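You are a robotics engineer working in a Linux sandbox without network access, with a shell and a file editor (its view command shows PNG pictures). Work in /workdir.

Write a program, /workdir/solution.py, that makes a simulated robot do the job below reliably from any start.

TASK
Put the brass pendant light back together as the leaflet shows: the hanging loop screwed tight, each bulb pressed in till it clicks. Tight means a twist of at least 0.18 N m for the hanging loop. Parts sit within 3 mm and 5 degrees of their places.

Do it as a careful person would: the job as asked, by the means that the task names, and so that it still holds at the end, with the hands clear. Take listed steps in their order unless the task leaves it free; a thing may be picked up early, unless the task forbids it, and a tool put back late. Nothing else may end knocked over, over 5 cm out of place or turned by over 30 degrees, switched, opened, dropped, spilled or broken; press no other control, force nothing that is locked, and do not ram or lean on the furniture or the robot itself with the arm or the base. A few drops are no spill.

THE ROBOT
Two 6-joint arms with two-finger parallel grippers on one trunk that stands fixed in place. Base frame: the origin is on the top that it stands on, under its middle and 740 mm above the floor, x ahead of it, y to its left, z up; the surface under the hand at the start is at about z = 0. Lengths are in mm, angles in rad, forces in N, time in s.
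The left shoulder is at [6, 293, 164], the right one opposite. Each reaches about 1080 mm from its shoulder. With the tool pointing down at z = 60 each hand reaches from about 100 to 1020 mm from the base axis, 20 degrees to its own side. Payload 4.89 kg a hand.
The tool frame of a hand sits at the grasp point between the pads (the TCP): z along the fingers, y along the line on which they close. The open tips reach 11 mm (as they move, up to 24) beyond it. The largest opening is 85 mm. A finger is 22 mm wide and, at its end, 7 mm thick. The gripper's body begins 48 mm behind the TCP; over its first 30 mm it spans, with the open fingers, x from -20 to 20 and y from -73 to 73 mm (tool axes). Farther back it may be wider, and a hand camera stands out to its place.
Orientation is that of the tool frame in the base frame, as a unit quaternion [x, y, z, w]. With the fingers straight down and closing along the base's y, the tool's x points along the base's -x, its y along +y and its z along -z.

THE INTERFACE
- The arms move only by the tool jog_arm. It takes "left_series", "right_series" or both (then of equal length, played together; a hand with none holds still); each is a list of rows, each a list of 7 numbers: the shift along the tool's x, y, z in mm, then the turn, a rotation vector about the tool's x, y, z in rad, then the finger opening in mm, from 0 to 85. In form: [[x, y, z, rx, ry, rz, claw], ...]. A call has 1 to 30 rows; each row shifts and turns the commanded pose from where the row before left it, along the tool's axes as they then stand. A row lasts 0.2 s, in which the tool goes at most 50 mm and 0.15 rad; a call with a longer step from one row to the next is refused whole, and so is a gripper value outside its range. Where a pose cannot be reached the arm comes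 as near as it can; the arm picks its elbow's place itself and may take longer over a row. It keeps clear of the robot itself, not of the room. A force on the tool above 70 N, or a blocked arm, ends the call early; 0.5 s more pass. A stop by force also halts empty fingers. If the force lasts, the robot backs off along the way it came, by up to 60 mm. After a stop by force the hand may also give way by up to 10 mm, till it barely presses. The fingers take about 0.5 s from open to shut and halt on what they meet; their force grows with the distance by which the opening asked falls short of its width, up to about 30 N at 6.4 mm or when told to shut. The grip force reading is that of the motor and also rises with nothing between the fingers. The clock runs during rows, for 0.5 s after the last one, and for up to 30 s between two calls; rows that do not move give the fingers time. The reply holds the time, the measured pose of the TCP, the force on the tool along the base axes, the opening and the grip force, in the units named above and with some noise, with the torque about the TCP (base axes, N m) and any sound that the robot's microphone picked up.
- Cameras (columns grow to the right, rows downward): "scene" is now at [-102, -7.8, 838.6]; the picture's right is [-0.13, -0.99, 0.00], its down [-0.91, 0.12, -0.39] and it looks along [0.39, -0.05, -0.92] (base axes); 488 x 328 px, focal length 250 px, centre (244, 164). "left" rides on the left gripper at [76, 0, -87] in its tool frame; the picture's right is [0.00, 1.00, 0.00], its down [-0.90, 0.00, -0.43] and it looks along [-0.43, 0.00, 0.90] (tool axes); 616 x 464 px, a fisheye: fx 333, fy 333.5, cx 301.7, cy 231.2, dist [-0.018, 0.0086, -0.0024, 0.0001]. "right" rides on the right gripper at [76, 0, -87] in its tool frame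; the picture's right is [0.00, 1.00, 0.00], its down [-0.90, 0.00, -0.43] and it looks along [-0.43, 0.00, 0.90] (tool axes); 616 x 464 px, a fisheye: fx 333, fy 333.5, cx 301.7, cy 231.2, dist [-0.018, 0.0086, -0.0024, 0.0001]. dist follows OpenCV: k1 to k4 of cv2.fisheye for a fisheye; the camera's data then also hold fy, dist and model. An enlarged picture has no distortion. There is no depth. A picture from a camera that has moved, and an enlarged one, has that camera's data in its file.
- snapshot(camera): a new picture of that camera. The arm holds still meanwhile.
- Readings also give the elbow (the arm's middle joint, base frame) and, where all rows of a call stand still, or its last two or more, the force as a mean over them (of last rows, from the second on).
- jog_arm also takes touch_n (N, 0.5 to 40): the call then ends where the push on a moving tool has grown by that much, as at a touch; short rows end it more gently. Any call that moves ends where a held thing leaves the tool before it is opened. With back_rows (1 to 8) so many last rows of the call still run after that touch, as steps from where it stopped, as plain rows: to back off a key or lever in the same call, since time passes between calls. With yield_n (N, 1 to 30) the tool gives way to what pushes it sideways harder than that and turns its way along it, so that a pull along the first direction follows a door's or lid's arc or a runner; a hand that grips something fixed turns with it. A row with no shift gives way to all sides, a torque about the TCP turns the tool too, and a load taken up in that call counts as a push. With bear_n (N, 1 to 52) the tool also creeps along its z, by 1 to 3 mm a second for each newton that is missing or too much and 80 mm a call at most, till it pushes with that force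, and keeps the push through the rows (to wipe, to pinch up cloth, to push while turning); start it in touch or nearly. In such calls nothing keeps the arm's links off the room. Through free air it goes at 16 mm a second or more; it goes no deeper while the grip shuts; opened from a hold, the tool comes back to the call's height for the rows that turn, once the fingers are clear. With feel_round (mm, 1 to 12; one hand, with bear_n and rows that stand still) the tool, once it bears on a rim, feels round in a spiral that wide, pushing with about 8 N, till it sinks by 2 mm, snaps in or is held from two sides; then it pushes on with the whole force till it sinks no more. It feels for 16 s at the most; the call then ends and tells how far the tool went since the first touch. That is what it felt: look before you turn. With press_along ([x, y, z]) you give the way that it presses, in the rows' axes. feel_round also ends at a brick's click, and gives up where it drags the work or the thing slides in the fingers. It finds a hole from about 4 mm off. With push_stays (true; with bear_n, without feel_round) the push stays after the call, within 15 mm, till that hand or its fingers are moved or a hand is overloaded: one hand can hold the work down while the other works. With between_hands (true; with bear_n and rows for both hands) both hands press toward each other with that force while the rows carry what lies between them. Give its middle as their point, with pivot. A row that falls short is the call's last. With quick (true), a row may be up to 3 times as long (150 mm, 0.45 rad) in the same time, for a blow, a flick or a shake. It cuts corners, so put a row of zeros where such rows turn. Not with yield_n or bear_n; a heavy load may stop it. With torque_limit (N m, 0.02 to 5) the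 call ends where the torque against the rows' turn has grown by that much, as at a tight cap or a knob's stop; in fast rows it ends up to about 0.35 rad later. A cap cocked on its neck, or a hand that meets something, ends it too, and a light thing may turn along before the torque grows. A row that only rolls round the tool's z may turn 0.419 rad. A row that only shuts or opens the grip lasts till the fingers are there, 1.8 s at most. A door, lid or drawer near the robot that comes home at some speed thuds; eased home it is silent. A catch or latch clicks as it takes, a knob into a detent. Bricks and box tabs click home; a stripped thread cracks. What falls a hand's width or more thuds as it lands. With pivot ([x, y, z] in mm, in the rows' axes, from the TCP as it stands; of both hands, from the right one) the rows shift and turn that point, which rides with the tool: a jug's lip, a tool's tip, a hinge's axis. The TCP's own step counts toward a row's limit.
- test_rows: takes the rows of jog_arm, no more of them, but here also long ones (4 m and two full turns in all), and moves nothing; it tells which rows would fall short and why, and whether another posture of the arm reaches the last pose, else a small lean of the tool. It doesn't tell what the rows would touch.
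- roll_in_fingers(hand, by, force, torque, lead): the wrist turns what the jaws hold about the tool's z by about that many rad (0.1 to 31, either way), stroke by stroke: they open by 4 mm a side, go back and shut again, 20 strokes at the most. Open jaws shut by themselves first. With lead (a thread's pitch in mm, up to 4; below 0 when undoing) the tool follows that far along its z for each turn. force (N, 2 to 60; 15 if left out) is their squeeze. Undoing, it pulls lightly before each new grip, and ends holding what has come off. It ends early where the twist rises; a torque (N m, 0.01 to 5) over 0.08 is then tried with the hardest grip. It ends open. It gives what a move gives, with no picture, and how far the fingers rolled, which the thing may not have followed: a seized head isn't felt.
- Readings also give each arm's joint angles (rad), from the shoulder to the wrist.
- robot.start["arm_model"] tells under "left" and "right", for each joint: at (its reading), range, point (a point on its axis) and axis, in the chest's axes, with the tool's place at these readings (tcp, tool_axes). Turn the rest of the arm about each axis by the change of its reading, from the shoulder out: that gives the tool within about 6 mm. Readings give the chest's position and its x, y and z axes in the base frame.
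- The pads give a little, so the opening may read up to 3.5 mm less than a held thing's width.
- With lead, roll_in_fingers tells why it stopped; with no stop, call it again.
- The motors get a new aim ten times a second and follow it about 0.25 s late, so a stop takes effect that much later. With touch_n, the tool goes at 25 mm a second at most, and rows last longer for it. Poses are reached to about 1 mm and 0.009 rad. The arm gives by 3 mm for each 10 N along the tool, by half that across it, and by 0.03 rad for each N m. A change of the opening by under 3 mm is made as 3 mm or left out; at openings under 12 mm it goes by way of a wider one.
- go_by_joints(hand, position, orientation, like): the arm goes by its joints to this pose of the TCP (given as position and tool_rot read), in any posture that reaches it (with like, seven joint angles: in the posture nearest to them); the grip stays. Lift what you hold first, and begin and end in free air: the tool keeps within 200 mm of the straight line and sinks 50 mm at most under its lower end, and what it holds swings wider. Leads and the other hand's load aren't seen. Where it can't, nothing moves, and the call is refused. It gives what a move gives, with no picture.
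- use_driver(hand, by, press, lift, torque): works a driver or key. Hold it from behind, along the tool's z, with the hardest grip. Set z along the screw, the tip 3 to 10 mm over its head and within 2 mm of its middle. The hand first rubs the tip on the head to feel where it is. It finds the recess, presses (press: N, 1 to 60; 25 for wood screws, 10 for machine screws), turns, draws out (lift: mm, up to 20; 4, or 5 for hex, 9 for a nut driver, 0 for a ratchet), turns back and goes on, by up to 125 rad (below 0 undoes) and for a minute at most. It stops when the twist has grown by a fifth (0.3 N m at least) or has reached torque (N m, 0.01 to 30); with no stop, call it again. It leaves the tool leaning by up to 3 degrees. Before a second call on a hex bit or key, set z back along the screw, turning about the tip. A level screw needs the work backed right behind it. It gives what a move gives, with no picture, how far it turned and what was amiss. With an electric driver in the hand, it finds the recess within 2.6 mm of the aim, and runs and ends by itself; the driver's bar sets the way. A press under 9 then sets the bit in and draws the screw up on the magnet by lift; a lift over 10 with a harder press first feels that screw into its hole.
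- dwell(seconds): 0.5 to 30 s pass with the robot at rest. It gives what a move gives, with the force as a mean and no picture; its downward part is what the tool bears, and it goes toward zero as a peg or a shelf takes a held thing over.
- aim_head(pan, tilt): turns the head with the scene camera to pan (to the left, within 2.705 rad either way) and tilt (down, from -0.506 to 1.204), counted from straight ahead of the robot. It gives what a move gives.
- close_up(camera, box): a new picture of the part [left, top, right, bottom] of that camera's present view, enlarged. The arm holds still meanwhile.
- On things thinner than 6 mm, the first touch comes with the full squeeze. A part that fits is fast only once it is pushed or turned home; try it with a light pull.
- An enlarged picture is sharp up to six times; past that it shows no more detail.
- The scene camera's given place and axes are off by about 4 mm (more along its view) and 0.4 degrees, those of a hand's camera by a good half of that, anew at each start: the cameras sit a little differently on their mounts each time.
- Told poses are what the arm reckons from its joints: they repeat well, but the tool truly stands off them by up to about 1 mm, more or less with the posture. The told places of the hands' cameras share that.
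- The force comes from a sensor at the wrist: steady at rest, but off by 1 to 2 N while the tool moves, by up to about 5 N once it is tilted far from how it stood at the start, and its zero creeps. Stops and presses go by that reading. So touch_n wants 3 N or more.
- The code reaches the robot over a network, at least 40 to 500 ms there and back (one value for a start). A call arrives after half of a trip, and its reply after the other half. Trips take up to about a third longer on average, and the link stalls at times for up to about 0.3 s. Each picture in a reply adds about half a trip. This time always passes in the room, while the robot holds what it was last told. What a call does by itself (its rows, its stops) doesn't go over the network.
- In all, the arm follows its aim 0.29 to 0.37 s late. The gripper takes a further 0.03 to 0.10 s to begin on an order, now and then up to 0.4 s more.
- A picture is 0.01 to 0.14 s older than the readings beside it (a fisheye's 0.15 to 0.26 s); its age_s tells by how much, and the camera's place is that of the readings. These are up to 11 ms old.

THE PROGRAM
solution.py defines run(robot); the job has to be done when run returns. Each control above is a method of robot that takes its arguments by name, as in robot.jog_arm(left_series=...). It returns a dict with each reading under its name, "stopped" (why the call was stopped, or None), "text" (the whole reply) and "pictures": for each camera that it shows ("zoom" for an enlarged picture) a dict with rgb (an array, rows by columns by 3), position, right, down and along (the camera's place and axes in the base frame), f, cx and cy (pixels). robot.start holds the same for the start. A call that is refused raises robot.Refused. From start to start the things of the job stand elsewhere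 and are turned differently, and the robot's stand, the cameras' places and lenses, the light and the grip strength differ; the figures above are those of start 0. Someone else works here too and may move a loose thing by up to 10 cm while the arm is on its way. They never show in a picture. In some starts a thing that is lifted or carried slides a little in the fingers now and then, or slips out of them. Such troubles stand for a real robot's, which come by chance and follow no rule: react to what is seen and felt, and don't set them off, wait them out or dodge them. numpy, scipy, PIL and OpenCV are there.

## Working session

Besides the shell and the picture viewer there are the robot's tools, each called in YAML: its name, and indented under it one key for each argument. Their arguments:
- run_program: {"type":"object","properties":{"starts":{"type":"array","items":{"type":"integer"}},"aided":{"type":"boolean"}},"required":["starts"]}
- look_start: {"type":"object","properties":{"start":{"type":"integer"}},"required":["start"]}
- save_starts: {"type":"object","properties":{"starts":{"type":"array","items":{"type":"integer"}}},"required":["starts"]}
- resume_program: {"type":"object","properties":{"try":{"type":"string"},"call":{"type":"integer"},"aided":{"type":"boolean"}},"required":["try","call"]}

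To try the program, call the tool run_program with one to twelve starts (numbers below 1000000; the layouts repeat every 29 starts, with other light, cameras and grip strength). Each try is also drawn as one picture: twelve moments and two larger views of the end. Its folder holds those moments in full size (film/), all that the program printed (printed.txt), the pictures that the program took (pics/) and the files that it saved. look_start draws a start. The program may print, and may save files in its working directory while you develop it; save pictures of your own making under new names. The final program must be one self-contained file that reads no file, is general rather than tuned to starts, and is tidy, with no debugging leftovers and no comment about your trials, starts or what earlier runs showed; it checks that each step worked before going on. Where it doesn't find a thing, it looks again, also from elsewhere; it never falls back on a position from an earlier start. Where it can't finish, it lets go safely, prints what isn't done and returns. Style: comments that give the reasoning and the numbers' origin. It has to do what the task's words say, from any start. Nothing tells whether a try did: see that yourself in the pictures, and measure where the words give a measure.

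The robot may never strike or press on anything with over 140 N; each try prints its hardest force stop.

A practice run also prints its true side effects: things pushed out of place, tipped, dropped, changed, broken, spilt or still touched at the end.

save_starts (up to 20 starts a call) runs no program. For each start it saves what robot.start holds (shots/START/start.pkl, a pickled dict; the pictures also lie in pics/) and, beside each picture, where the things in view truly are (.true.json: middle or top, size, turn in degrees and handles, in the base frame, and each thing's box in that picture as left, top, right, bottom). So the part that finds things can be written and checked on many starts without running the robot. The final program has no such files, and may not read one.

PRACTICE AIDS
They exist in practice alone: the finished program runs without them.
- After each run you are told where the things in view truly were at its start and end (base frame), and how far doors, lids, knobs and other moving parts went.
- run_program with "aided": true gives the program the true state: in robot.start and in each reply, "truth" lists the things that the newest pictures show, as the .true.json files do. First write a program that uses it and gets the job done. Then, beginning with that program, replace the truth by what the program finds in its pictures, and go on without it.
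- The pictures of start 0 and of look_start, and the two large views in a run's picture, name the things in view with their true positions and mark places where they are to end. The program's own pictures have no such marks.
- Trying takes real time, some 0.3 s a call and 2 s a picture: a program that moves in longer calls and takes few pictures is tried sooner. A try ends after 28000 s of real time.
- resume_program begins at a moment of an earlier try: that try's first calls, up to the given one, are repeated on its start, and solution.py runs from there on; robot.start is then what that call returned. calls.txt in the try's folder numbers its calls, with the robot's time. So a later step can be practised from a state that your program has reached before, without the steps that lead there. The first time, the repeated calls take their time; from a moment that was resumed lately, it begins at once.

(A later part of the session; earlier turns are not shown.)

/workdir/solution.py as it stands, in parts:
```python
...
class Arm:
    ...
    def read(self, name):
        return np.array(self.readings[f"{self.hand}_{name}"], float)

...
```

run_program:
  starts: [232,235,237,238,240,241,244,247,248,249,252,258]

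```text
start 232: the program ran to its end; ended at 1120 s after 505 calls; force stops 0; side effects: none; picture: runs/041_start232/film.png
truly, at the start (base frame, mm): amber glass dish middle [175.0, 182.0, 7.0], turned -167.0 degrees; candle sleeve middle [363.0, 157.0, 22.0], turned 113.0 degrees; frosted glass shade middle [388.0, -252.0, 50.0], turned 69.0 degrees; amber glass dish middle [394.0, -69.0, 7.0], turned -169.0 degrees; candle sleeve middle [160.0, -72.0, 22.0], turned 37.0 degrees; frosted glass shade middle [489.0, -217.0, 50.0], turned 60.0 degrees; amber glass dish middle [370.0, 90.0, 7.0], turned 93.0 degrees; candle sleeve middle [302.0, 313.0, 22.0], turned 0.0 degrees; frosted glass shade middle [251.0, -202.0, 50.0], turned 109.0 degrees; blue glass column middle [363.0, -163.0, 35.0], turned -120.0 degrees; candle bulb middle [210.0, -483.0, 10.0], turned -15.0 degrees; candle bulb middle [237.0, -350.0, 10.0], turned 65.0 degrees; candle bulb middle [-25.0, -189.0, 10.0], turned 143.0 degrees; hanging loop middle [315.0, -378.0, 9.0], turned -99.0 degrees; leaflet middle [544.0, 154.0, 133.0], turned -91.0 degrees
truly, at the end (base frame, mm): amber glass dish middle [356.0, -80.0, 73.0], turned 179.0 degrees; candle sleeve middle [198.0, -170.0, 93.0], turned 53.0 degrees; frosted glass shade middle [198.0, -170.0, 121.0], turned 100.0 degrees; amber glass dish middle [198.0, -171.0, 73.0], turned 176.0 degrees; candle sleeve middle [355.0, -80.0, 93.0], turned 21.0 degrees; frosted glass shade middle [198.0, 12.0, 121.0], turned 104.0 degrees; amber glass dish middle [198.0, 12.0, 73.0], turned 78.0 degrees; candle sleeve middle [198.0, 11.0, 93.0], turned -61.0 degrees; frosted glass shade middle [356.0, -79.0, 121.0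], turned 135.0 degrees; blue glass column middle [250.0, -80.0, 97.0], turned 46.0 degrees; brass collar middle [251.0, -80.0, 142.0], turned -16.0 degrees; candle bulb middle [198.0, -171.0, 131.0], turned -50.0 degrees; candle bulb middle [355.0, -80.0, 131.0], turned -8.0 degrees; candle bulb middle [198.0, 11.0, 131.0], turned 67.0 degrees; hanging loop middle [250.0, -80.0, 176.0], turned 4.0 degrees
Trying again: the right hand was stopped in row 4 (right hand): the held thing left the tool; the commanded pose is now the measured one.
Trying again: the blue glass column has been moved.
Trying again: the hand met something on its way to the amber glass dish.
Trying again: the amber glass dish has been moved.
Trying again: the hand cannot get to the candle bulb in this way.
The pendant light is together again.

start 235: the program ran to its end; ended at 1174 s after 484 calls; force stops 0; side effects: none; picture: runs/041_start235/film.png
truly, at the start (base frame, mm): amber glass dish middle [299.0, 422.0, 7.0], turned 152.0 degrees; candle sleeve middle [229.0, 291.0, 22.0], turned 32.0 degrees; frosted glass shade middle [415.0, 22.0, 50.0], turned -159.0 degrees; amber glass dish middle [169.0, 105.0, 7.0], turned -180.0 degrees; candle sleeve middle [344.0, 215.0, 22.0], turned -4.0 degrees; frosted glass shade middle [421.0, -80.0, 50.0], turned 109.0 degrees; amber glass dish middle [362.0, 287.0, 7.0], turned -60.0 degrees; candle sleeve middle [456.0, 438.0, 22.0], turned -147.0 degrees; frosted glass shade middle [333.0, -329.0, 50.0], turned 85.0 degrees; blue glass column middle [220.0, 11.0, 35.0], turned 117.0 degrees; brass collar middle [262.0, 226.0, 10.0], turned 130.0 degrees; candle bulb middle [139.0, -276.0, 10.0], turned -116.0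 degrees; candle bulb middle [142.0, -130.0, 10.0], turned -130.0 degrees; candle bulb middle [487.0, -260.0, 10.0], turned -8.0 degrees; hanging loop middle [143.0, -75.0, 9.0], turned 64.0 degrees; leaflet middle [596.0, 404.0, 133.0], turned -89.0 degrees
truly, at the end (base frame, mm): amber glass dish middle [247.0, -21.0, 73.0], turned 75.0 degrees; candle sleeve middle [247.0, -21.0, 93.0], turned 18.0 degrees; frosted glass shade middle [406.0, 70.0, 121.0], turned -134.0 degrees; amber glass dish middle [406.0, 70.0, 73.0], turned -180.0 degrees; candle sleeve middle [405.0, 70.0, 93.0], turned -19.0 degrees; frosted glass shade middle [247.0, 160.0, 121.0], turned 134.0 degrees; amber glass dish middle [247.0, 161.0, 73.0], turned -119.0 degrees; candle sleeve middle [247.0, 161.0, 93.0], turned 159.0 degrees; frosted glass shade middle [247.0, -20.0, 121.0], turned 145.0 degrees; blue glass column middle [300.0, 70.0, 97.0], turned 131.0 degrees; brass collar middle [300.0, 70.0, 142.0], turned -171.0 degrees; candle bulb middle [405.0, 70.0, 131.0], turned -112.0 degrees; candle bulb middle [247.0, -21.0, 131.0], turned -122.0 degrees; candle bulb middle [248.0, 161.0, 131.0], turned 67.0 degrees; hanging loop middle [300.0, 70.0, 176.0], turned 130.0 degrees; leaflet middle [596.0, 404.0, 133.0], turned -89.0 degrees
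Trying again: the right hand was stopped in row 4 (right hand): the held thing left the tool; the commanded pose is now the measured one.
Trying again: the hanging loop has to be taken in another way.
Trying again: the candle sleeve is not between the fingers.
Trying again: the candle sleeve has been moved.
The pendant light is together again.

start 237: the program ran to its end; ended at 959 s after 390 calls; force stops 0; side effects: none; picture: runs/041_start237/film.png
truly, at the start (base frame, mm): amber glass dish middle [79.0, 117.0, 7.0], turned 115.0 degrees; candle sleeve middle [406.0, -72.0, 22.0], turned -41.0 degrees; frosted glass shade middle [449.0, -150.0, 50.0], turned 65.0 degrees; amber glass dish middle [331.0, 206.0, 7.0], turned 112.0 degrees; candle sleeve middle [250.0, 326.0, 22.0], turned 72.0 degrees; frosted glass shade middle [260.0, -169.0, 50.0], turned -104.0 degrees; amber glass dish middle [138.0, 275.0, 7.0], turned 80.0 degrees; candle sleeve middle [228.0, 235.0, 22.0], turned -153.0 degrees; frosted glass shade middle [267.0, -333.0, 50.0], turned 60.0 degrees; blue glass column middle [295.0, 38.0, 35.0], turned -63.0 degrees; brass collar middle [464.0, -50.0, 10.0], turned -152.0 degrees; candle bulb middle [341.0, -168.0, 10.0], turned -139.0 degrees; candle bulb middle [39.0, -253.0, 10.0], turned 167.0 degrees; candle bulb middle [594.0, -298.0, 10.0], turned 141.0 degrees; hanging loop middle [155.0, -82.0, 9.0], turned 71.0 degrees; leaflet middle [487.0, 275.0, 133.0], turned -90.0 degrees
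truly, at the end (base frame, mm): amber glass dish middle [198.0, 11.0, 73.0], turned 116.0 degrees; candle sleeve middle [355.0, -80.0, 93.0], turned -41.0 degrees; frosted glass shade middle [199.0, -171.0, 121.0], turned 80.0 degrees; amber glass dish middle [356.0, -80.0, 73.0], turned 83.0 degrees; candle sleeve middle [198.0, -171.0, 93.0], turned 87.0 degrees; frosted glass shade middle [356.0, -80.0, 121.0], turned -44.0 degrees; amber glass dish middle [198.0, -171.0, 73.0], turned 155.0 degrees; candle sleeve middle [198.0, 11.0, 93.0], turned 178.0 degrees; frosted glass shade middle [198.0, 11.0, 121.0], turned 75.0 degrees; blue glass column middle [250.0, -79.0, 97.0], turned -78.0 degrees; brass collar middle [250.0, -79.0, 142.0], turned -167.0 degrees; candle bulb middle [355.0, -80.0, 131.0], turned 13.0 degrees; candle bulb middle [198.0, -171.0, 131.0], turned 5.0 degrees; candle bulb middle [198.0, 11.0, 131.0], turned -116.0 degrees; hanging loop middle [250.0, -80.0, 176.0], turned 27.0 degrees; leaflet middle [487.0, 275.0, 133.0], turned -90.0 degrees
The pendant light is together again.

start 238: the program ran to its end; ended at 1011 s after 408 calls; force stops 0; side effects: none; picture: runs/041_start238/film.png
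truly, at the start (base frame, mm): amber glass dish middle [368.0, 45.0, 7.0], turned 123.0 degrees; candle sleeve middle [417.0, -260.0, 22.0], turned -21.0 degrees; frosted glass shade middle [317.0, -261.0, 50.0], turned 155.0 degrees; amber glass dish middle [97.0, 276.0, 7.0], turned 66.0 degrees; candle sleeve middle [500.0, -110.0, 22.0], turned 175.0 degrees; frosted glass shade middle [523.0, -273.0, 50.0], turned 68.0 degrees; amber glass dish middle [257.0, 188.0, 7.0], turned 122.0 degrees; candle sleeve middle [363.0, 125.0, 22.0], turned -144.0 degrees; frosted glass shade middle [328.0, -392.0, 50.0], turned -29.0 degrees; blue glass column middle [185.0, -61.0, 35.0], turned -92.0 degrees; brass collar middle [422.0, 146.0, 10.0], turned 89.0 degrees; candle bulb middle [154.0, -165.0, 10.0], turned -61.0 degrees; candle bulb middle [88.0, -201.0, 10.0], turned -160.0 degrees; hanging loop middle [374.0, -501.0, 9.0], turned -117.0 degrees; leaflet middle [599.0, 170.0, 133.0], turned -90.0 degrees
truly, at the end (base frame, mm): amber glass dish middle [406.0, -130.0, 73.0], turned 108.0 degrees; candle sleeve middle [248.0, -221.0, 93.0], turned -6.0 degrees; frosted glass shade middle [248.0, -39.0, 121.0], turned -160.0 degrees; amber glass dish middle [248.0, -221.0, 73.0], turned 156.0 degrees; candle sleeve middle [248.0, -39.0, 93.0], turned -170.0 degrees; frosted glass shade middle [248.0, -222.0, 121.0], turned 84.0 degrees; amber glass dish middle [248.0, -39.0, 73.0], turned 108.0 degrees; candle sleeve middle [405.0, -130.0, 93.0], turned -159.0 degrees; frosted glass shade middle [406.0, -130.0, 121.0], turned 31.0 degrees; blue glass column middle [301.0, -130.0, 97.0], turned -107.0 degrees; brass collar middle [300.0, -130.0, 142.0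], turned 59.0 degrees; candle bulb middle [405.0, -130.0, 131.0], turned -106.0 degrees; candle bulb middle [247.0, -39.0, 131.0], turned -151.0 degrees; candle bulb middle [247.0, -221.0, 131.0], turned 38.0 degrees; hanging loop middle [300.0, -130.0, 176.0], turned 139.0 degrees
The pendant light is together again.

start 240: the program ran to its end; ended at 907 s after 413 calls; force stops 0; side effects: none; picture: runs/041_start240/film.png
truly, at the start (base frame, mm): amber glass dish middle [193.0, 161.0, 7.0], turned 25.0 degrees; candle sleeve middle [346.0, 176.0, 22.0], turned 163.0 degrees; frosted glass shade middle [562.0, -136.0, 50.0], turned -37.0 degrees; amber glass dish middle [188.0, 279.0, 7.0], turned -125.0 degrees; candle sleeve middle [392.0, 138.0, 22.0], turned 164.0 degrees; frosted glass shade middle [480.0, 34.0, 50.0], turned 14.0 degrees; amber glass dish middle [289.0, 513.0, 7.0], turned -77.0 degrees; candle sleeve middle [428.0, 346.0, 22.0], turned 72.0 degrees; frosted glass shade middle [338.0, -197.0, 50.0], turned -57.0 degrees; blue glass column middle [397.0, -19.0, 35.0], turned 0.0 degrees; brass collar middle [376.0, 280.0, 10.0], turned 61.0 degrees; candle bulb middle [475.0, -211.0, 10.0], turned -81.0 degrees; candle bulb middle [158.0, -251.0, 10.0], turned 90.0 degrees; candle bulb middle [375.0, -97.0, 10.0], turned 85.0 degrees; hanging loop middle [540.0, -283.0, 9.0], turned -104.0 degrees; leaflet middle [599.0, 370.0, 133.0], turned -90.0 degrees
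truly, at the end (base frame, mm): amber glass dish middle [406.0, 70.0, 73.0], turned 146.0 degrees; candle sleeve middle [406.0, 70.0, 93.0], turned 148.0 degrees; frosted glass shade middle [249.0, 162.0, 121.0], turned 9.0 degrees; amber glass dish middle [248.0, -21.0, 73.0], turned -112.0 degrees; candle sleeve middle [248.0, 161.0, 93.0], turned -165.0 degrees; frosted glass shade middle [405.0, 70.0, 121.0], turned 44.0 degrees; amber glass dish middle [248.0, 161.0, 73.0], turned -166.0 degrees; candle sleeve middle [248.0, -21.0, 93.0], turned 12.0 degrees; frosted glass shade middle [249.0, -21.0, 121.0], turned -28.0 degrees; blue glass column middle [300.0, 70.0, 97.0], turned 14.0 degrees; brass collar middle [301.0, 70.0, 142.0], turned 90.0 degrees; candle bulb middle [248.0, 161.0, 131.0], turned -113.0 degrees; candle bulb middle [247.0, -21.0, 131.0], turned -53.0 degrees; candle bulb middle [405.0, 70.0, 131.0], turned 16.0 degrees; hanging loop middle [300.0, 70.0, 176.0], turned 122.0 degrees; leaflet middle [599.0, 370.0, 133.0], turned -90.0 degrees
Trying again: the hand cannot get to the candle bulb in this way.
The pendant light is together again.

start 241: the program ran to its end; ended at 1101 s after 475 calls; force stops 0; side effects: none; picture: runs/041_start241/film.png
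truly, at the start (base frame, mm): amber glass dish middle [305.0, 274.0, 7.0], turned 113.0 degrees; candle sleeve middle [109.0, 105.0, 22.0], turned -97.0 degrees; frosted glass shade middle [324.0, -373.0, 50.0], turned 162.0 degrees; amber glass dish middle [201.0, 16.0, 7.0], turned 45.0 degrees; candle sleeve middle [35.0, 310.0, 22.0], turned -49.0 degrees; frosted glass shade middle [414.0, -305.0, 50.0], turned -5.0 degrees; amber glass dish middle [280.0, 389.0, 7.0], turned 47.0 degrees; candle sleeve middle [357.0, 135.0, 22.0], turned 28.0 degrees; frosted glass shade middle [497.0, -89.0, 50.0], turned 61.0 degrees; blue glass column middle [381.0, 66.0, 35.0], turned -72.0 degrees; brass collar middle [391.0, 244.0, 10.0], turned 118.0 degrees; candle bulb middle [213.0, -104.0, 10.0], turned 0.0 degrees; candle bulb middle [464.0, -211.0, 10.0], turned -24.0 degrees; candle bulb middle [529.0, -324.0, 10.0], turned -49.0 degrees; hanging loop middle [345.0, -164.0, 9.0], turned 6.0 degrees; leaflet middle [562.0, 300.0, 133.0], turned -99.0 degrees
truly, at the end (base frame, mm): amber glass dish middle [248.0, -121.0, 73.0], turned 53.0 degrees; candle sleeve middle [248.0, -121.0, 93.0], turned -97.0 degrees; frosted glass shade middle [247.0, -121.0, 121.0], turned -153.0 degrees; amber glass dish middle [248.0, 61.0, 73.0], turned 0.0 degrees; candle sleeve middle [405.0, -30.0, 93.0], turned -19.0 degrees; frosted glass shade middle [405.0, -30.0, 121.0], turned 24.0 degrees; amber glass dish middle [406.0, -30.0, 73.0], turned -13.0 degrees; candle sleeve middle [248.0, 61.0, 93.0], turned 13.0 degrees; frosted glass shade middle [248.0, 60.0, 121.0], turned 91.0 degrees; blue glass column middle [300.0, -30.0, 97.0], turned -87.0 degrees; brass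 collar middle [301.0, -30.0, 142.0], turned 14.0 degrees; candle bulb middle [248.0, 61.0, 131.0], turned 71.0 degrees; candle bulb middle [405.0, -30.0, 131.0], turned 72.0 degrees; candle bulb middle [248.0, -121.0, 131.0], turned -29.0 degrees; hanging loop middle [300.0, -30.0, 176.0], turned -63.0 degrees; leaflet middle [562.0, 300.0, 133.0], turned -99.0 degrees
Trying again: the left hand cannot reach a pose.
Trying again: the hand cannot get to the candle sleeve in this way.
The pendant light is together again.

start 244: the program ran to its end; ended at 1103 s after 522 calls; force stops 0; side effects: none; picture: runs/041_start244/film.png
truly, at the start (base frame, mm): amber glass dish middle [508.0, 41.0, 7.0], turned 69.0 degrees; candle sleeve middle [207.0, 535.0, 22.0], turned -52.0 degrees; frosted glass shade middle [359.0, -260.0, 50.0], turned -24.0 degrees; amber glass dish middle [379.0, 207.0, 7.0], turned -164.0 degrees; candle sleeve middle [363.0, 331.0, 22.0], turned -130.0 degrees; frosted glass shade middle [307.0, -17.0, 50.0], turned 138.0 degrees; amber glass dish middle [33.0, 188.0, 7.0], turned -134.0 degrees; candle sleeve middle [176.0, 160.0, 22.0], turned -150.0 degrees; frosted glass shade middle [341.0, -116.0, 50.0], turned -25.0 degrees; blue glass column middle [243.0, 418.0, 35.0], turned 9.0 degrees; brass collar middle [317.0, 470.0, 10.0], turned 60.0 degrees; candle bulb middle [173.0, -260.0, 10.0], turned 114.0 degrees; candle bulb middle [159.0, -131.0, 10.0], turned -48.0 degrees; candle bulb middle [194.0, 80.0, 10.0], turned 150.0 degrees; hanging loop middle [440.0, -210.0, 9.0], turned 3.0 degrees; leaflet middle [559.0, 425.0, 133.0], turned -90.0 degrees
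truly, at the end (base frame, mm): amber glass dish middle [248.0, 161.0, 73.0], turned 83.0 degrees; candle sleeve middle [248.0, -21.0, 93.0], turned -112.0 degrees; frosted glass shade middle [247.0, 161.0, 121.0], turned 37.0 degrees; amber glass dish middle [405.0, 70.0, 73.0], turned 179.0 degrees; candle sleeve middle [247.0, 161.0, 93.0], turned -176.0 degrees; frosted glass shade middle [405.0, 70.0, 121.0], turned 167.0 degrees; amber glass dish middle [248.0, -21.0, 73.0], turned -115.0 degrees; candle sleeve middle [405.0, 70.0, 93.0], turned -150.0 degrees; frosted glass shade middle [248.0, -20.0, 121.0], turned -10.0 degrees; blue glass column middle [300.0, 70.0, 97.0], turned 8.0 degrees; brass collar middle [300.0, 70.0, 142.0], turned -61.0 degrees; candle bulb middle [405.0, 70.0, 131.0], turned 7.0 degrees; candle bulb middle [248.0, 161.0, 131.0], turned -117.0 degrees; candle bulb middle [247.0, -21.0, 131.0], turned 126.0 degrees; hanging loop middle [300.0, 70.0, 176.0], turned 24.0 degrees; leaflet middle [559.0, 425.0, 133.0], turned -90.0 degrees
Trying again: the hanging loop does not catch on the rod's thread.
Trying again: the left hand was stopped in row 4 (left hand): the held thing left the tool; the commanded pose is now the measured one.
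The pendant light is together again.

start 247: the program ran to its end; ended at 1126 s after 477 calls; force stops 0; side effects: none; picture: runs/041_start247/film.png
truly, at the start (base frame, mm): amber glass dish middle [237.0, 150.0, 7.0], turned 105.0 degrees; candle sleeve middle [438.0, 262.0, 22.0], turned 153.0 degrees; frosted glass shade middle [416.0, -77.0, 50.0], turned 91.0 degrees; amber glass dish middle [292.0, -110.0, 7.0], turned 177.0 degrees; frosted glass shade middle [373.0, -209.0, 50.0], turned -159.0 degrees; amber glass dish middle [137.0, 143.0, 7.0], turned -146.0 degrees; candle sleeve middle [289.0, 343.0, 22.0], turned 50.0 degrees; frosted glass shade middle [458.0, -384.0, 50.0], turned 43.0 degrees; blue glass column middle [524.0, -166.0, 35.0], turned -41.0 degrees; brass collar middle [358.0, 100.0, 10.0], turned -75.0 degrees; candle bulb middle [173.0, -392.0, 10.0], turned 97.0 degrees; candle bulb middle [527.0, -235.0, 10.0], turned -1.0 degrees; candle bulb middle [219.0, -67.0, 10.0], turned -170.0 degrees; hanging loop middle [359.0, -335.0, 9.0], turned -122.0 degrees; leaflet middle [580.0, 249.0, 133.0], turned -87.0 degrees
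truly, at the end (base frame, mm): amber glass dish middle [248.0, 61.0, 73.0], turned 90.0 degrees; candle sleeve middle [248.0, 61.0, 93.0], turned 108.0 degrees; frosted glass shade middle [248.0, 61.0, 121.0], turned 151.0 degrees; amber glass dish middle [406.0, -30.0, 73.0], turned -169.0 degrees; candle sleeve middle [405.0, -30.0, 93.0], turned 159.0 degrees; frosted glass shade middle [248.0, -122.0, 121.0], turned -144.0 degrees; amber glass dish middle [248.0, -121.0, 73.0], turned -161.0 degrees; candle sleeve middle [248.0, -121.0, 93.0], turned -56.0 degrees; frosted glass shade middle [405.0, -31.0, 121.0], turned 88.0 degrees; blue glass column middle [300.0, -30.0, 97.0], turned -13.0 degrees; brass collar middle [300.0, -30.0, 142.0], turned -90.0 degrees; candle bulb middle [248.0, -121.0, 131.0], turned -90.0 degrees; candle bulb middle [405.0, -30.0, 131.0], turned -47.0 degrees; candle bulb middle [248.0, 61.0, 131.0], turned -95.0 degrees; hanging loop middle [300.0, -30.0, 176.0], turned 147.0 degrees; leaflet middle [580.0, 249.0, 133.0], turned -87.0 degrees
The pendant light is together again.

start 248: the program ran to its end; ended at 1054 s after 433 calls; force stops 0; side effects: none; picture: runs/041_start248/film.png
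truly, at the start (base frame, mm): amber glass dish middle [238.0, 620.0, 7.0], turned -28.0 degrees; candle sleeve middle [454.0, 63.0, 22.0], turned 84.0 degrees; frosted glass shade middle [280.0, -294.0, 50.0], turned -137.0 degrees; amber glass dish middle [308.0, 383.0, 7.0], turned -99.0 degrees; candle sleeve middle [381.0, 346.0, 22.0], turned -132.0 degrees; frosted glass shade middle [291.0, 19.0, 50.0], turned -20.0 degrees; amber glass dish middle [132.0, 112.0, 7.0], turned -27.0 degrees; candle sleeve middle [193.0, 298.0, 22.0], turned 70.0 degrees; frosted glass shade middle [152.0, -48.0, 50.0], turned 0.0 degrees; blue glass column middle [524.0, 54.0, 35.0], turned -178.0 degrees; brass collar middle [380.0, 509.0, 10.0], turned 126.0 degrees; candle bulb middle [297.0, 255.0, 10.0], turned -167.0 degrees; candle bulb middle [520.0, -102.0, 10.0], turned -69.0 degrees; candle bulb middle [223.0, 31.0, 10.0], turned -95.0 degrees; hanging loop middle [94.0, -130.0, 9.0], turned 71.0 degrees; leaflet middle [596.0, 447.0, 133.0], turned -90.0 degrees
truly, at the end (base frame, mm): amber glass dish middle [248.0, 29.0, 73.0], turned -148.0 degrees; candle sleeve middle [248.0, 29.0, 93.0], turned 54.0 degrees; frosted glass shade middle [406.0, 121.0, 121.0], turned -90.0 degrees; amber glass dish middle [405.0, 120.0, 73.0], turned -143.0 degrees; candle sleeve middle [247.0, 211.0, 93.0], turned -162.0 degrees; frosted glass shade middle [249.0, 210.0, 121.0], turned 46.0 degrees; amber glass dish middle [248.0, 211.0, 73.0], turned 3.0 degrees; candle sleeve middle [405.0, 120.0, 93.0], turned 115.0 degrees; frosted glass shade middle [248.0, 29.0, 121.0], turned -10.0 degrees; blue glass column middle [300.0, 120.0, 97.0], turned -178.0 degrees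; brass collar middle [300.0, 120.0, 142.0], turned 52.0 degrees; candle bulb middle [248.0, 29.0, 131.0], turned 137.0 degrees; candle bulb middle [248.0, 211.0, 131.0], turned -124.0 degrees; candle bulb middle [405.0, 120.0, 131.0], turned -77.0 degrees; hanging loop middle [300.0, 120.0, 176.0], turned 40.0 degrees; leaflet middle [596.0, 447.0, 133.0], turned -90.0 degrees
The pendant light is together again.

start 249: the program ran to its end; ended at 923 s after 378 calls; force stops 0; side effects: none; picture: runs/041_start249/film.png
truly, at the start (base frame, mm): amber glass dish middle [335.0, 83.0, 7.0], turned 98.0 degrees; candle sleeve middle [336.0, 270.0, 22.0], turned 35.0 degrees; frosted glass shade middle [163.0, -136.0, 50.0], turned 92.0 degrees; amber glass dish middle [134.0, 127.0, 7.0], turned 170.0 degrees; candle sleeve middle [314.0, 207.0, 22.0], turned 122.0 degrees; frosted glass shade middle [606.0, -366.0, 50.0], turned -15.0 degrees; amber glass dish middle [141.0, 297.0, 7.0], turned -175.0 degrees; candle sleeve middle [376.0, 188.0, 22.0], turned -52.0 degrees; frosted glass shade middle [609.0, -487.0, 50.0], turned -35.0 degrees; blue glass column middle [354.0, -287.0, 35.0], turned -129.0 degrees; brass collar middle [525.0, -38.0, 10.0], turned -29.0 degrees; candle bulb middle [358.0, -27.0, 10.0], turned 109.0 degrees; candle bulb middle [434.0, -469.0, 10.0], turned 150.0 degrees; candle bulb middle [366.0, -451.0, 10.0], turned 65.0 degrees; hanging loop middle [590.0, -269.0, 9.0], turned 55.0 degrees; leaflet middle [537.0, 225.0, 133.0], turned -88.0 degrees
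truly, at the end (base frame, mm): amber glass dish middle [406.0, -130.0, 73.0], turned 84.0 degrees; candle sleeve middle [405.0, -130.0, 93.0], turned -10.0 degrees; frosted glass shade middle [247.0, -39.0, 121.0], turned 91.0 degrees; amber glass dish middle [248.0, -39.0, 73.0], turned 170.0 degrees; candle sleeve middle [247.0, -39.0, 93.0], turned 90.0 degrees; frosted glass shade middle [405.0, -129.0, 121.0], turned 30.0 degrees; amber glass dish middle [248.0, -221.0, 73.0], turned -101.0 degrees; candle sleeve middle [248.0, -221.0, 93.0], turned -140.0 degrees; frosted glass shade middle [248.0, -222.0, 121.0], turned -3.0 degrees; blue glass column middle [300.0, -130.0, 97.0], turned -91.0 degrees; brass collar middle [300.0, -130.0, 142.0], turned -119.0 degrees; candle bulb middle [248.0, -221.0, 131.0], turned -4.0 degrees; candle bulb middle [248.0, -39.0, 131.0], turned -143.0 degrees; candle bulb middle [405.0, -130.0, 131.0], turned -117.0 degrees; hanging loop middle [300.0, -130.0, 176.0], turned 30.0 degrees; leaflet middle [537.0, 225.0, 133.0], turned -88.0 degrees
The pendant light is together again.

start 252: the program ran to its end; ended at 1012 s after 417 calls; force stops 0; side effects: none; picture: runs/041_start252/film.png
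truly, at the start (base frame, mm): amber glass dish middle [153.0, 190.0, 7.0], turned -4.0 degrees; candle sleeve middle [392.0, -29.0, 22.0], turned -2.0 degrees; frosted glass shade middle [385.0, -107.0, 50.0], turned -33.0 degrees; amber glass dish middle [242.0, 73.0, 7.0], turned -158.0 degrees; candle sleeve middle [313.0, 59.0, 22.0], turned 141.0 degrees; frosted glass shade middle [275.0, -284.0, 50.0], turned 142.0 degrees; amber glass dish middle [283.0, 331.0, 7.0], turned -34.0 degrees; candle sleeve middle [238.0, 199.0, 22.0], turned -60.0 degrees; frosted glass shade middle [498.0, -344.0, 50.0], turned -10.0 degrees; blue glass column middle [75.0, 246.0, 35.0], turned -130.0 degrees; brass collar middle [400.0, 66.0, 10.0], turned -23.0 degrees; candle bulb middle [245.0, -98.0, 10.0], turned 168.0 degrees; candle bulb middle [357.0, -418.0, 10.0], turned -23.0 degrees; candle bulb middle [157.0, -73.0, 10.0], turned -20.0 degrees; hanging loop middle [467.0, -168.0, 9.0], turned -115.0 degrees; leaflet middle [549.0, 270.0, 133.0], turned -90.0 degrees
truly, at the end (base frame, mm): amber glass dish middle [198.0, 61.0, 73.0], turned -5.0 degrees; candle sleeve middle [198.0, 61.0, 93.0], turned 58.0 degrees; frosted glass shade middle [198.0, 61.0, 121.0], turned -33.0 degrees; amber glass dish middle [356.0, -30.0, 73.0], turned -53.0 degrees; candle sleeve middle [198.0, -121.0, 93.0], turned 112.0 degrees; frosted glass shade middle [197.0, -121.0, 121.0], turned -173.0 degrees; amber glass dish middle [198.0, -121.0, 73.0], turned -109.0 degrees; candle sleeve middle [355.0, -30.0, 93.0], turned -75.0 degrees; frosted glass shade middle [356.0, -30.0, 121.0], turned 35.0 degrees; blue glass column middle [250.0, -30.0, 97.0], turned -55.0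 degrees; brass collar middle [250.0, -30.0, 142.0], turned -9.0 degrees; candle bulb middle [355.0, -30.0, 131.0], turned 96.0 degrees; candle bulb middle [198.0, 61.0, 131.0], turned 64.0 degrees; candle bulb middle [197.0, -121.0, 131.0], turned 123.0 degrees; hanging loop middle [250.0, -30.0, 176.0], turned 167.0 degrees; leaflet middle [549.0, 270.0, 133.0], turned -90.0 degrees
Trying again: the candle bulb has to be taken in another way.
The pendant light is together again.

start 258: the program ran to its end; ended at 1004 s after 443 calls; force stops 0; side effects: none; picture: runs/041_start258/film.png
truly, at the start (base frame, mm): amber glass dish middle [231.0, 161.0, 7.0], turned -86.0 degrees; candle sleeve middle [7.0, 248.0, 22.0], turned 158.0 degrees; frosted glass shade middle [425.0, -370.0, 50.0], turned -142.0 degrees; amber glass dish middle [308.0, 33.0, 7.0], turned -170.0 degrees; candle sleeve middle [276.0, 355.0, 22.0], turned 140.0 degrees; frosted glass shade middle [278.0, -237.0, 50.0], turned -93.0 degrees; amber glass dish middle [136.0, -84.0, 7.0], turned 179.0 degrees; candle sleeve middle [314.0, -127.0, 22.0], turned 31.0 degrees; frosted glass shade middle [496.0, -229.0, 50.0], turned 78.0 degrees; blue glass column middle [366.0, 121.0, 35.0], turned -72.0 degrees; brass collar middle [450.0, -33.0, 10.0], turned 85.0 degrees; candle bulb middle [269.0, -372.0, 10.0], turned 88.0 degrees; candle bulb middle [105.0, -161.0, 10.0], turned -21.0 degrees; candle bulb middle [183.0, -208.0, 10.0], turned -60.0 degrees; hanging loop middle [376.0, -211.0, 9.0], turned -173.0 degrees; leaflet middle [549.0, 220.0, 133.0], turned -90.0 degrees
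truly, at the end (base frame, mm): amber glass dish middle [356.0, -80.0, 73.0], turned -101.0 degrees; candle sleeve middle [197.0, -170.0, 93.0], turned -127.0 degrees; frosted glass shade middle [355.0, -80.0, 121.0], turned -97.0 degrees; amber glass dish middle [198.0, 11.0, 73.0], turned 175.0 degrees; candle sleeve middle [198.0, 11.0, 93.0], turned 64.0 degrees; frosted glass shade middle [198.0, -171.0, 121.0], turned -77.0 degrees; amber glass dish middle [198.0, -171.0, 73.0], turned 134.0 degrees; candle sleeve middle [355.0, -80.0, 93.0], turned 150.0 degrees; frosted glass shade middle [199.0, 11.0, 121.0], turned 138.0 degrees; blue glass column middle [250.0, -80.0, 97.0], turned -102.0 degrees; brass collar middle [250.0, -80.0, 142.0], turned 86.0 degrees; candle bulb middle [197.0, -171.0, 131.0], turned 161.0 degrees; candle bulb middle [198.0, 11.0, 131.0], turned -137.0 degrees; candle bulb middle [355.0, -80.0, 131.0], turned -11.0 degrees; hanging loop middle [250.0, -80.0, 176.0], turned 48.0 degrees
Trying again: the hand cannot get to the candle bulb in this way.
Trying again: the candle bulb is not between the fingers.
Trying again: the left hand finds no way back.
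Trying again: the candle bulb has been moved.
The pendant light is together again.
```

```bash
cd /workdir && cmp solution.py /tmp/sol_041.py && echo same && python -c "import ast;ast.parse(open('solution.py').read());print('parses')" && ls | head -50 && find . -maxdepth 3 -path '*041*' | head -60
```

```text
same
parses
__pycache__
dev
lamps.json
layouts.json
pics
runs
shots
solution.py
src
start0
./runs/039_start170/o0412_rest.jpg
./runs/039_start170/o0416_rest.jpg
./runs/031_start76/o0412_seat.jpg
./runs/031_start77/o0416_seat.jpg
./runs/029_start33/o0416_rest.jpg
./runs/029_start59/o0412_rest.jpg
./runs/029_start59/o0417_rest.jpg
./runs/039_start159/o0418_held.jpg
./runs/039_start159/o0412_rest.jpg
./runs/039_start159/h0418.pkl
./runs/041_start232
./runs/041_start232/film
./runs/041_start232/calls.txt
./runs/041_start232/solution.py
./runs/041_start232/printed.txt
./runs/041_start232/pics
./runs/041_start232/film.png
./runs/039_start225/o0413_rest.jpg
./runs/039_start225/o0417_rest.jpg
./runs/033_start132/o0416_rest.jpg
./runs/033_start132/o0412_seat.jpg
./runs/033_start139/o0412_seat.jpg
./runs/031_start69/o0416_held.jpg
./runs/031_start69/o0410_rest.jpg
./runs/031_start69/h0416.pkl
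./runs/041_start240
./runs/041_start240/film
./runs/041_start240/calls.txt
./runs/041_start240/solution.py
./runs/041_start240/printed.txt
./runs/041_start240/pics
./runs/041_start240/film.png
./runs/041_start237
./runs/041_start237/film
./runs/041_start237/calls.txt
./runs/041_start237/solution.py
./runs/041_start237/printed.txt
./runs/041_start237/pics
./runs/041_start237/film.png
./runs/041_start244
./runs/041_start244/film
./runs/041_start244/calls.txt
./runs/041_start244/solution.py
./runs/041_start244/printed.txt
./runs/041_start244/pics
./runs/041_start244/film.png
./runs/039_start163/o0412_seat.jpg
./runs/041_start248
./runs/041_start248/film
./runs/041_start248/calls.txt
./runs/041_start248/solution.py
./runs/041_start248/printed.txt
./runs/041_start248/pics
./runs/041_start248/film.png
./runs/041_start252
./runs/041_start252/film
./runs/041_start252/calls.txt
./runs/041_start252/solution.py
./runs/041_start252/printed.txt
./runs/041_start252/pics
```

View /workdir/runs/041_start232/film.png

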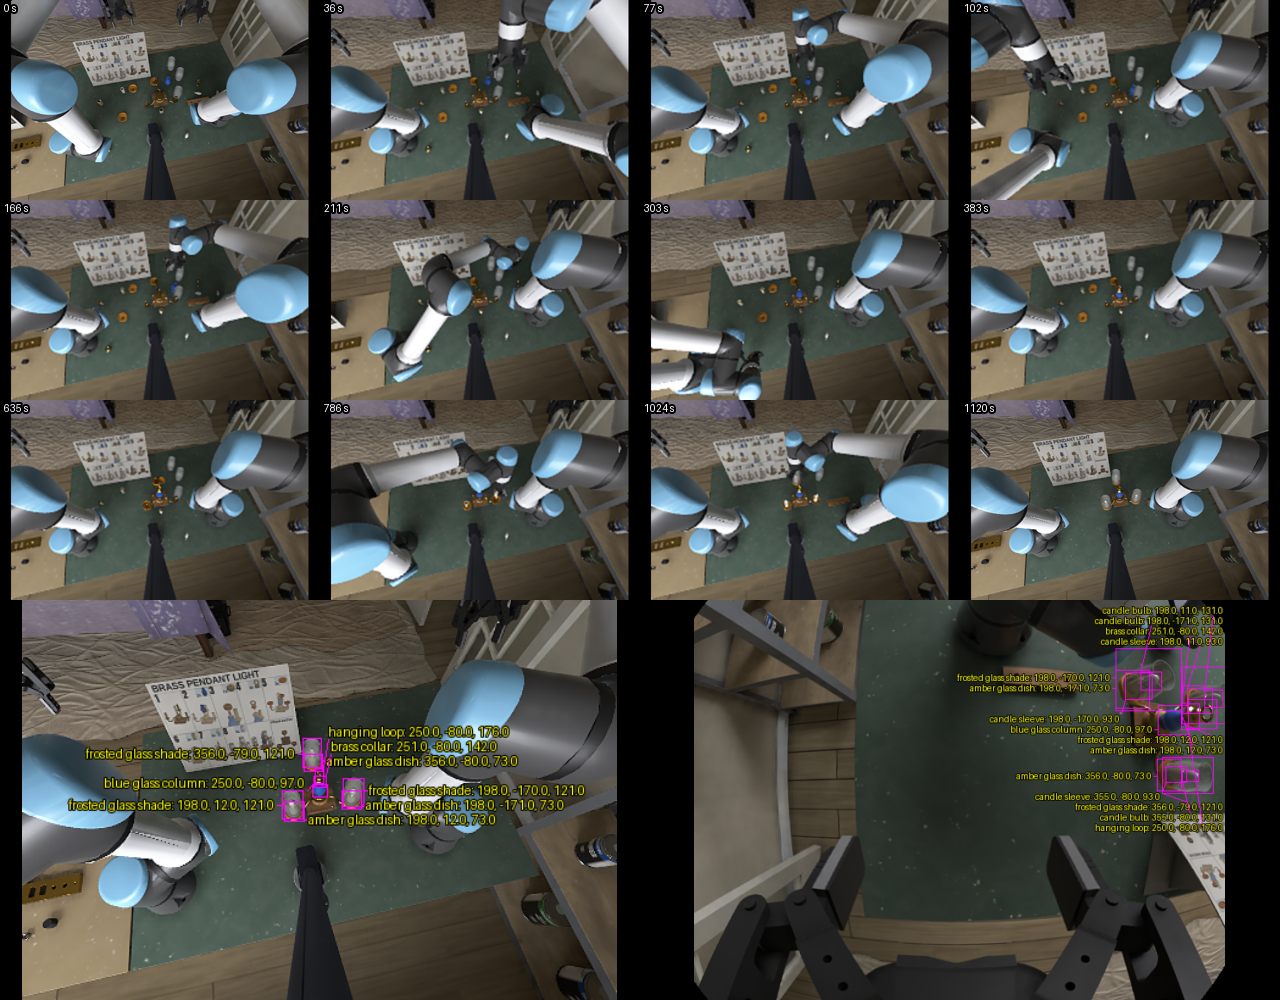

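```bash
cd /workdir/runs && for d in 041_start*; do echo "=== $d"; cmp -s $d/solution.py ../solution.py && echo "(same program)"; cat $d/printed.txt | cut -c1-200 | tail -25; done
```

```text
=== 041_start232
(same program)
Trying again: the right hand was stopped in row 4 (right hand): the held thing left the tool; the commanded pose is now the measured one.
Trying again: the blue glass column has been moved.
Trying again: the hand met something on its way to the amber glass dish.
Trying again: the amber glass dish has been moved.
Trying again: the hand cannot get to the candle bulb in this way.
The pendant light is together again.
=== 041_start235
(same program)
Trying again: the right hand was stopped in row 4 (right hand): the held thing left the tool; the commanded pose is now the measured one.
Trying again: the hanging loop has to be taken in another way.
Trying again: the candle sleeve is not between the fingers.
Trying again: the candle sleeve has been moved.
The pendant light is together again.
=== 041_start237
(same program)
The pendant light is together again.
=== 041_start238
(same program)
The pendant light is together again.
=== 041_start240
(same program)
Trying again: the hand cannot get to the candle bulb in this way.
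The pendant light is together again.
=== 041_start241
(same program)
Trying again: the left hand cannot reach a pose.
Trying again: the hand cannot get to the candle sleeve in this way.
The pendant light is together again.
=== 041_start244
(same program)
Trying again: the hanging loop does not catch on the rod's thread.
Trying again: the left hand was stopped in row 4 (left hand): the held thing left the tool; the commanded pose is now the measured one.
The pendant light is together again.
=== 041_start247
(same program)
The pendant light is together again.
=== 041_start248
(same program)
The pendant light is together again.
=== 041_start249
(same program)
The pendant light is together again.
=== 041_start252
(same program)
Trying again: the candle bulb has to be taken in another way.
The pendant light is together again.
=== 041_start258
(same program)
Trying again: the hand cannot get to the candle bulb in this way.
Trying again: the candle bulb is not between the fingers.
Trying again: the left hand finds no way back.
Trying again: the candle bulb has been moved.
The pendant light is together again.
```

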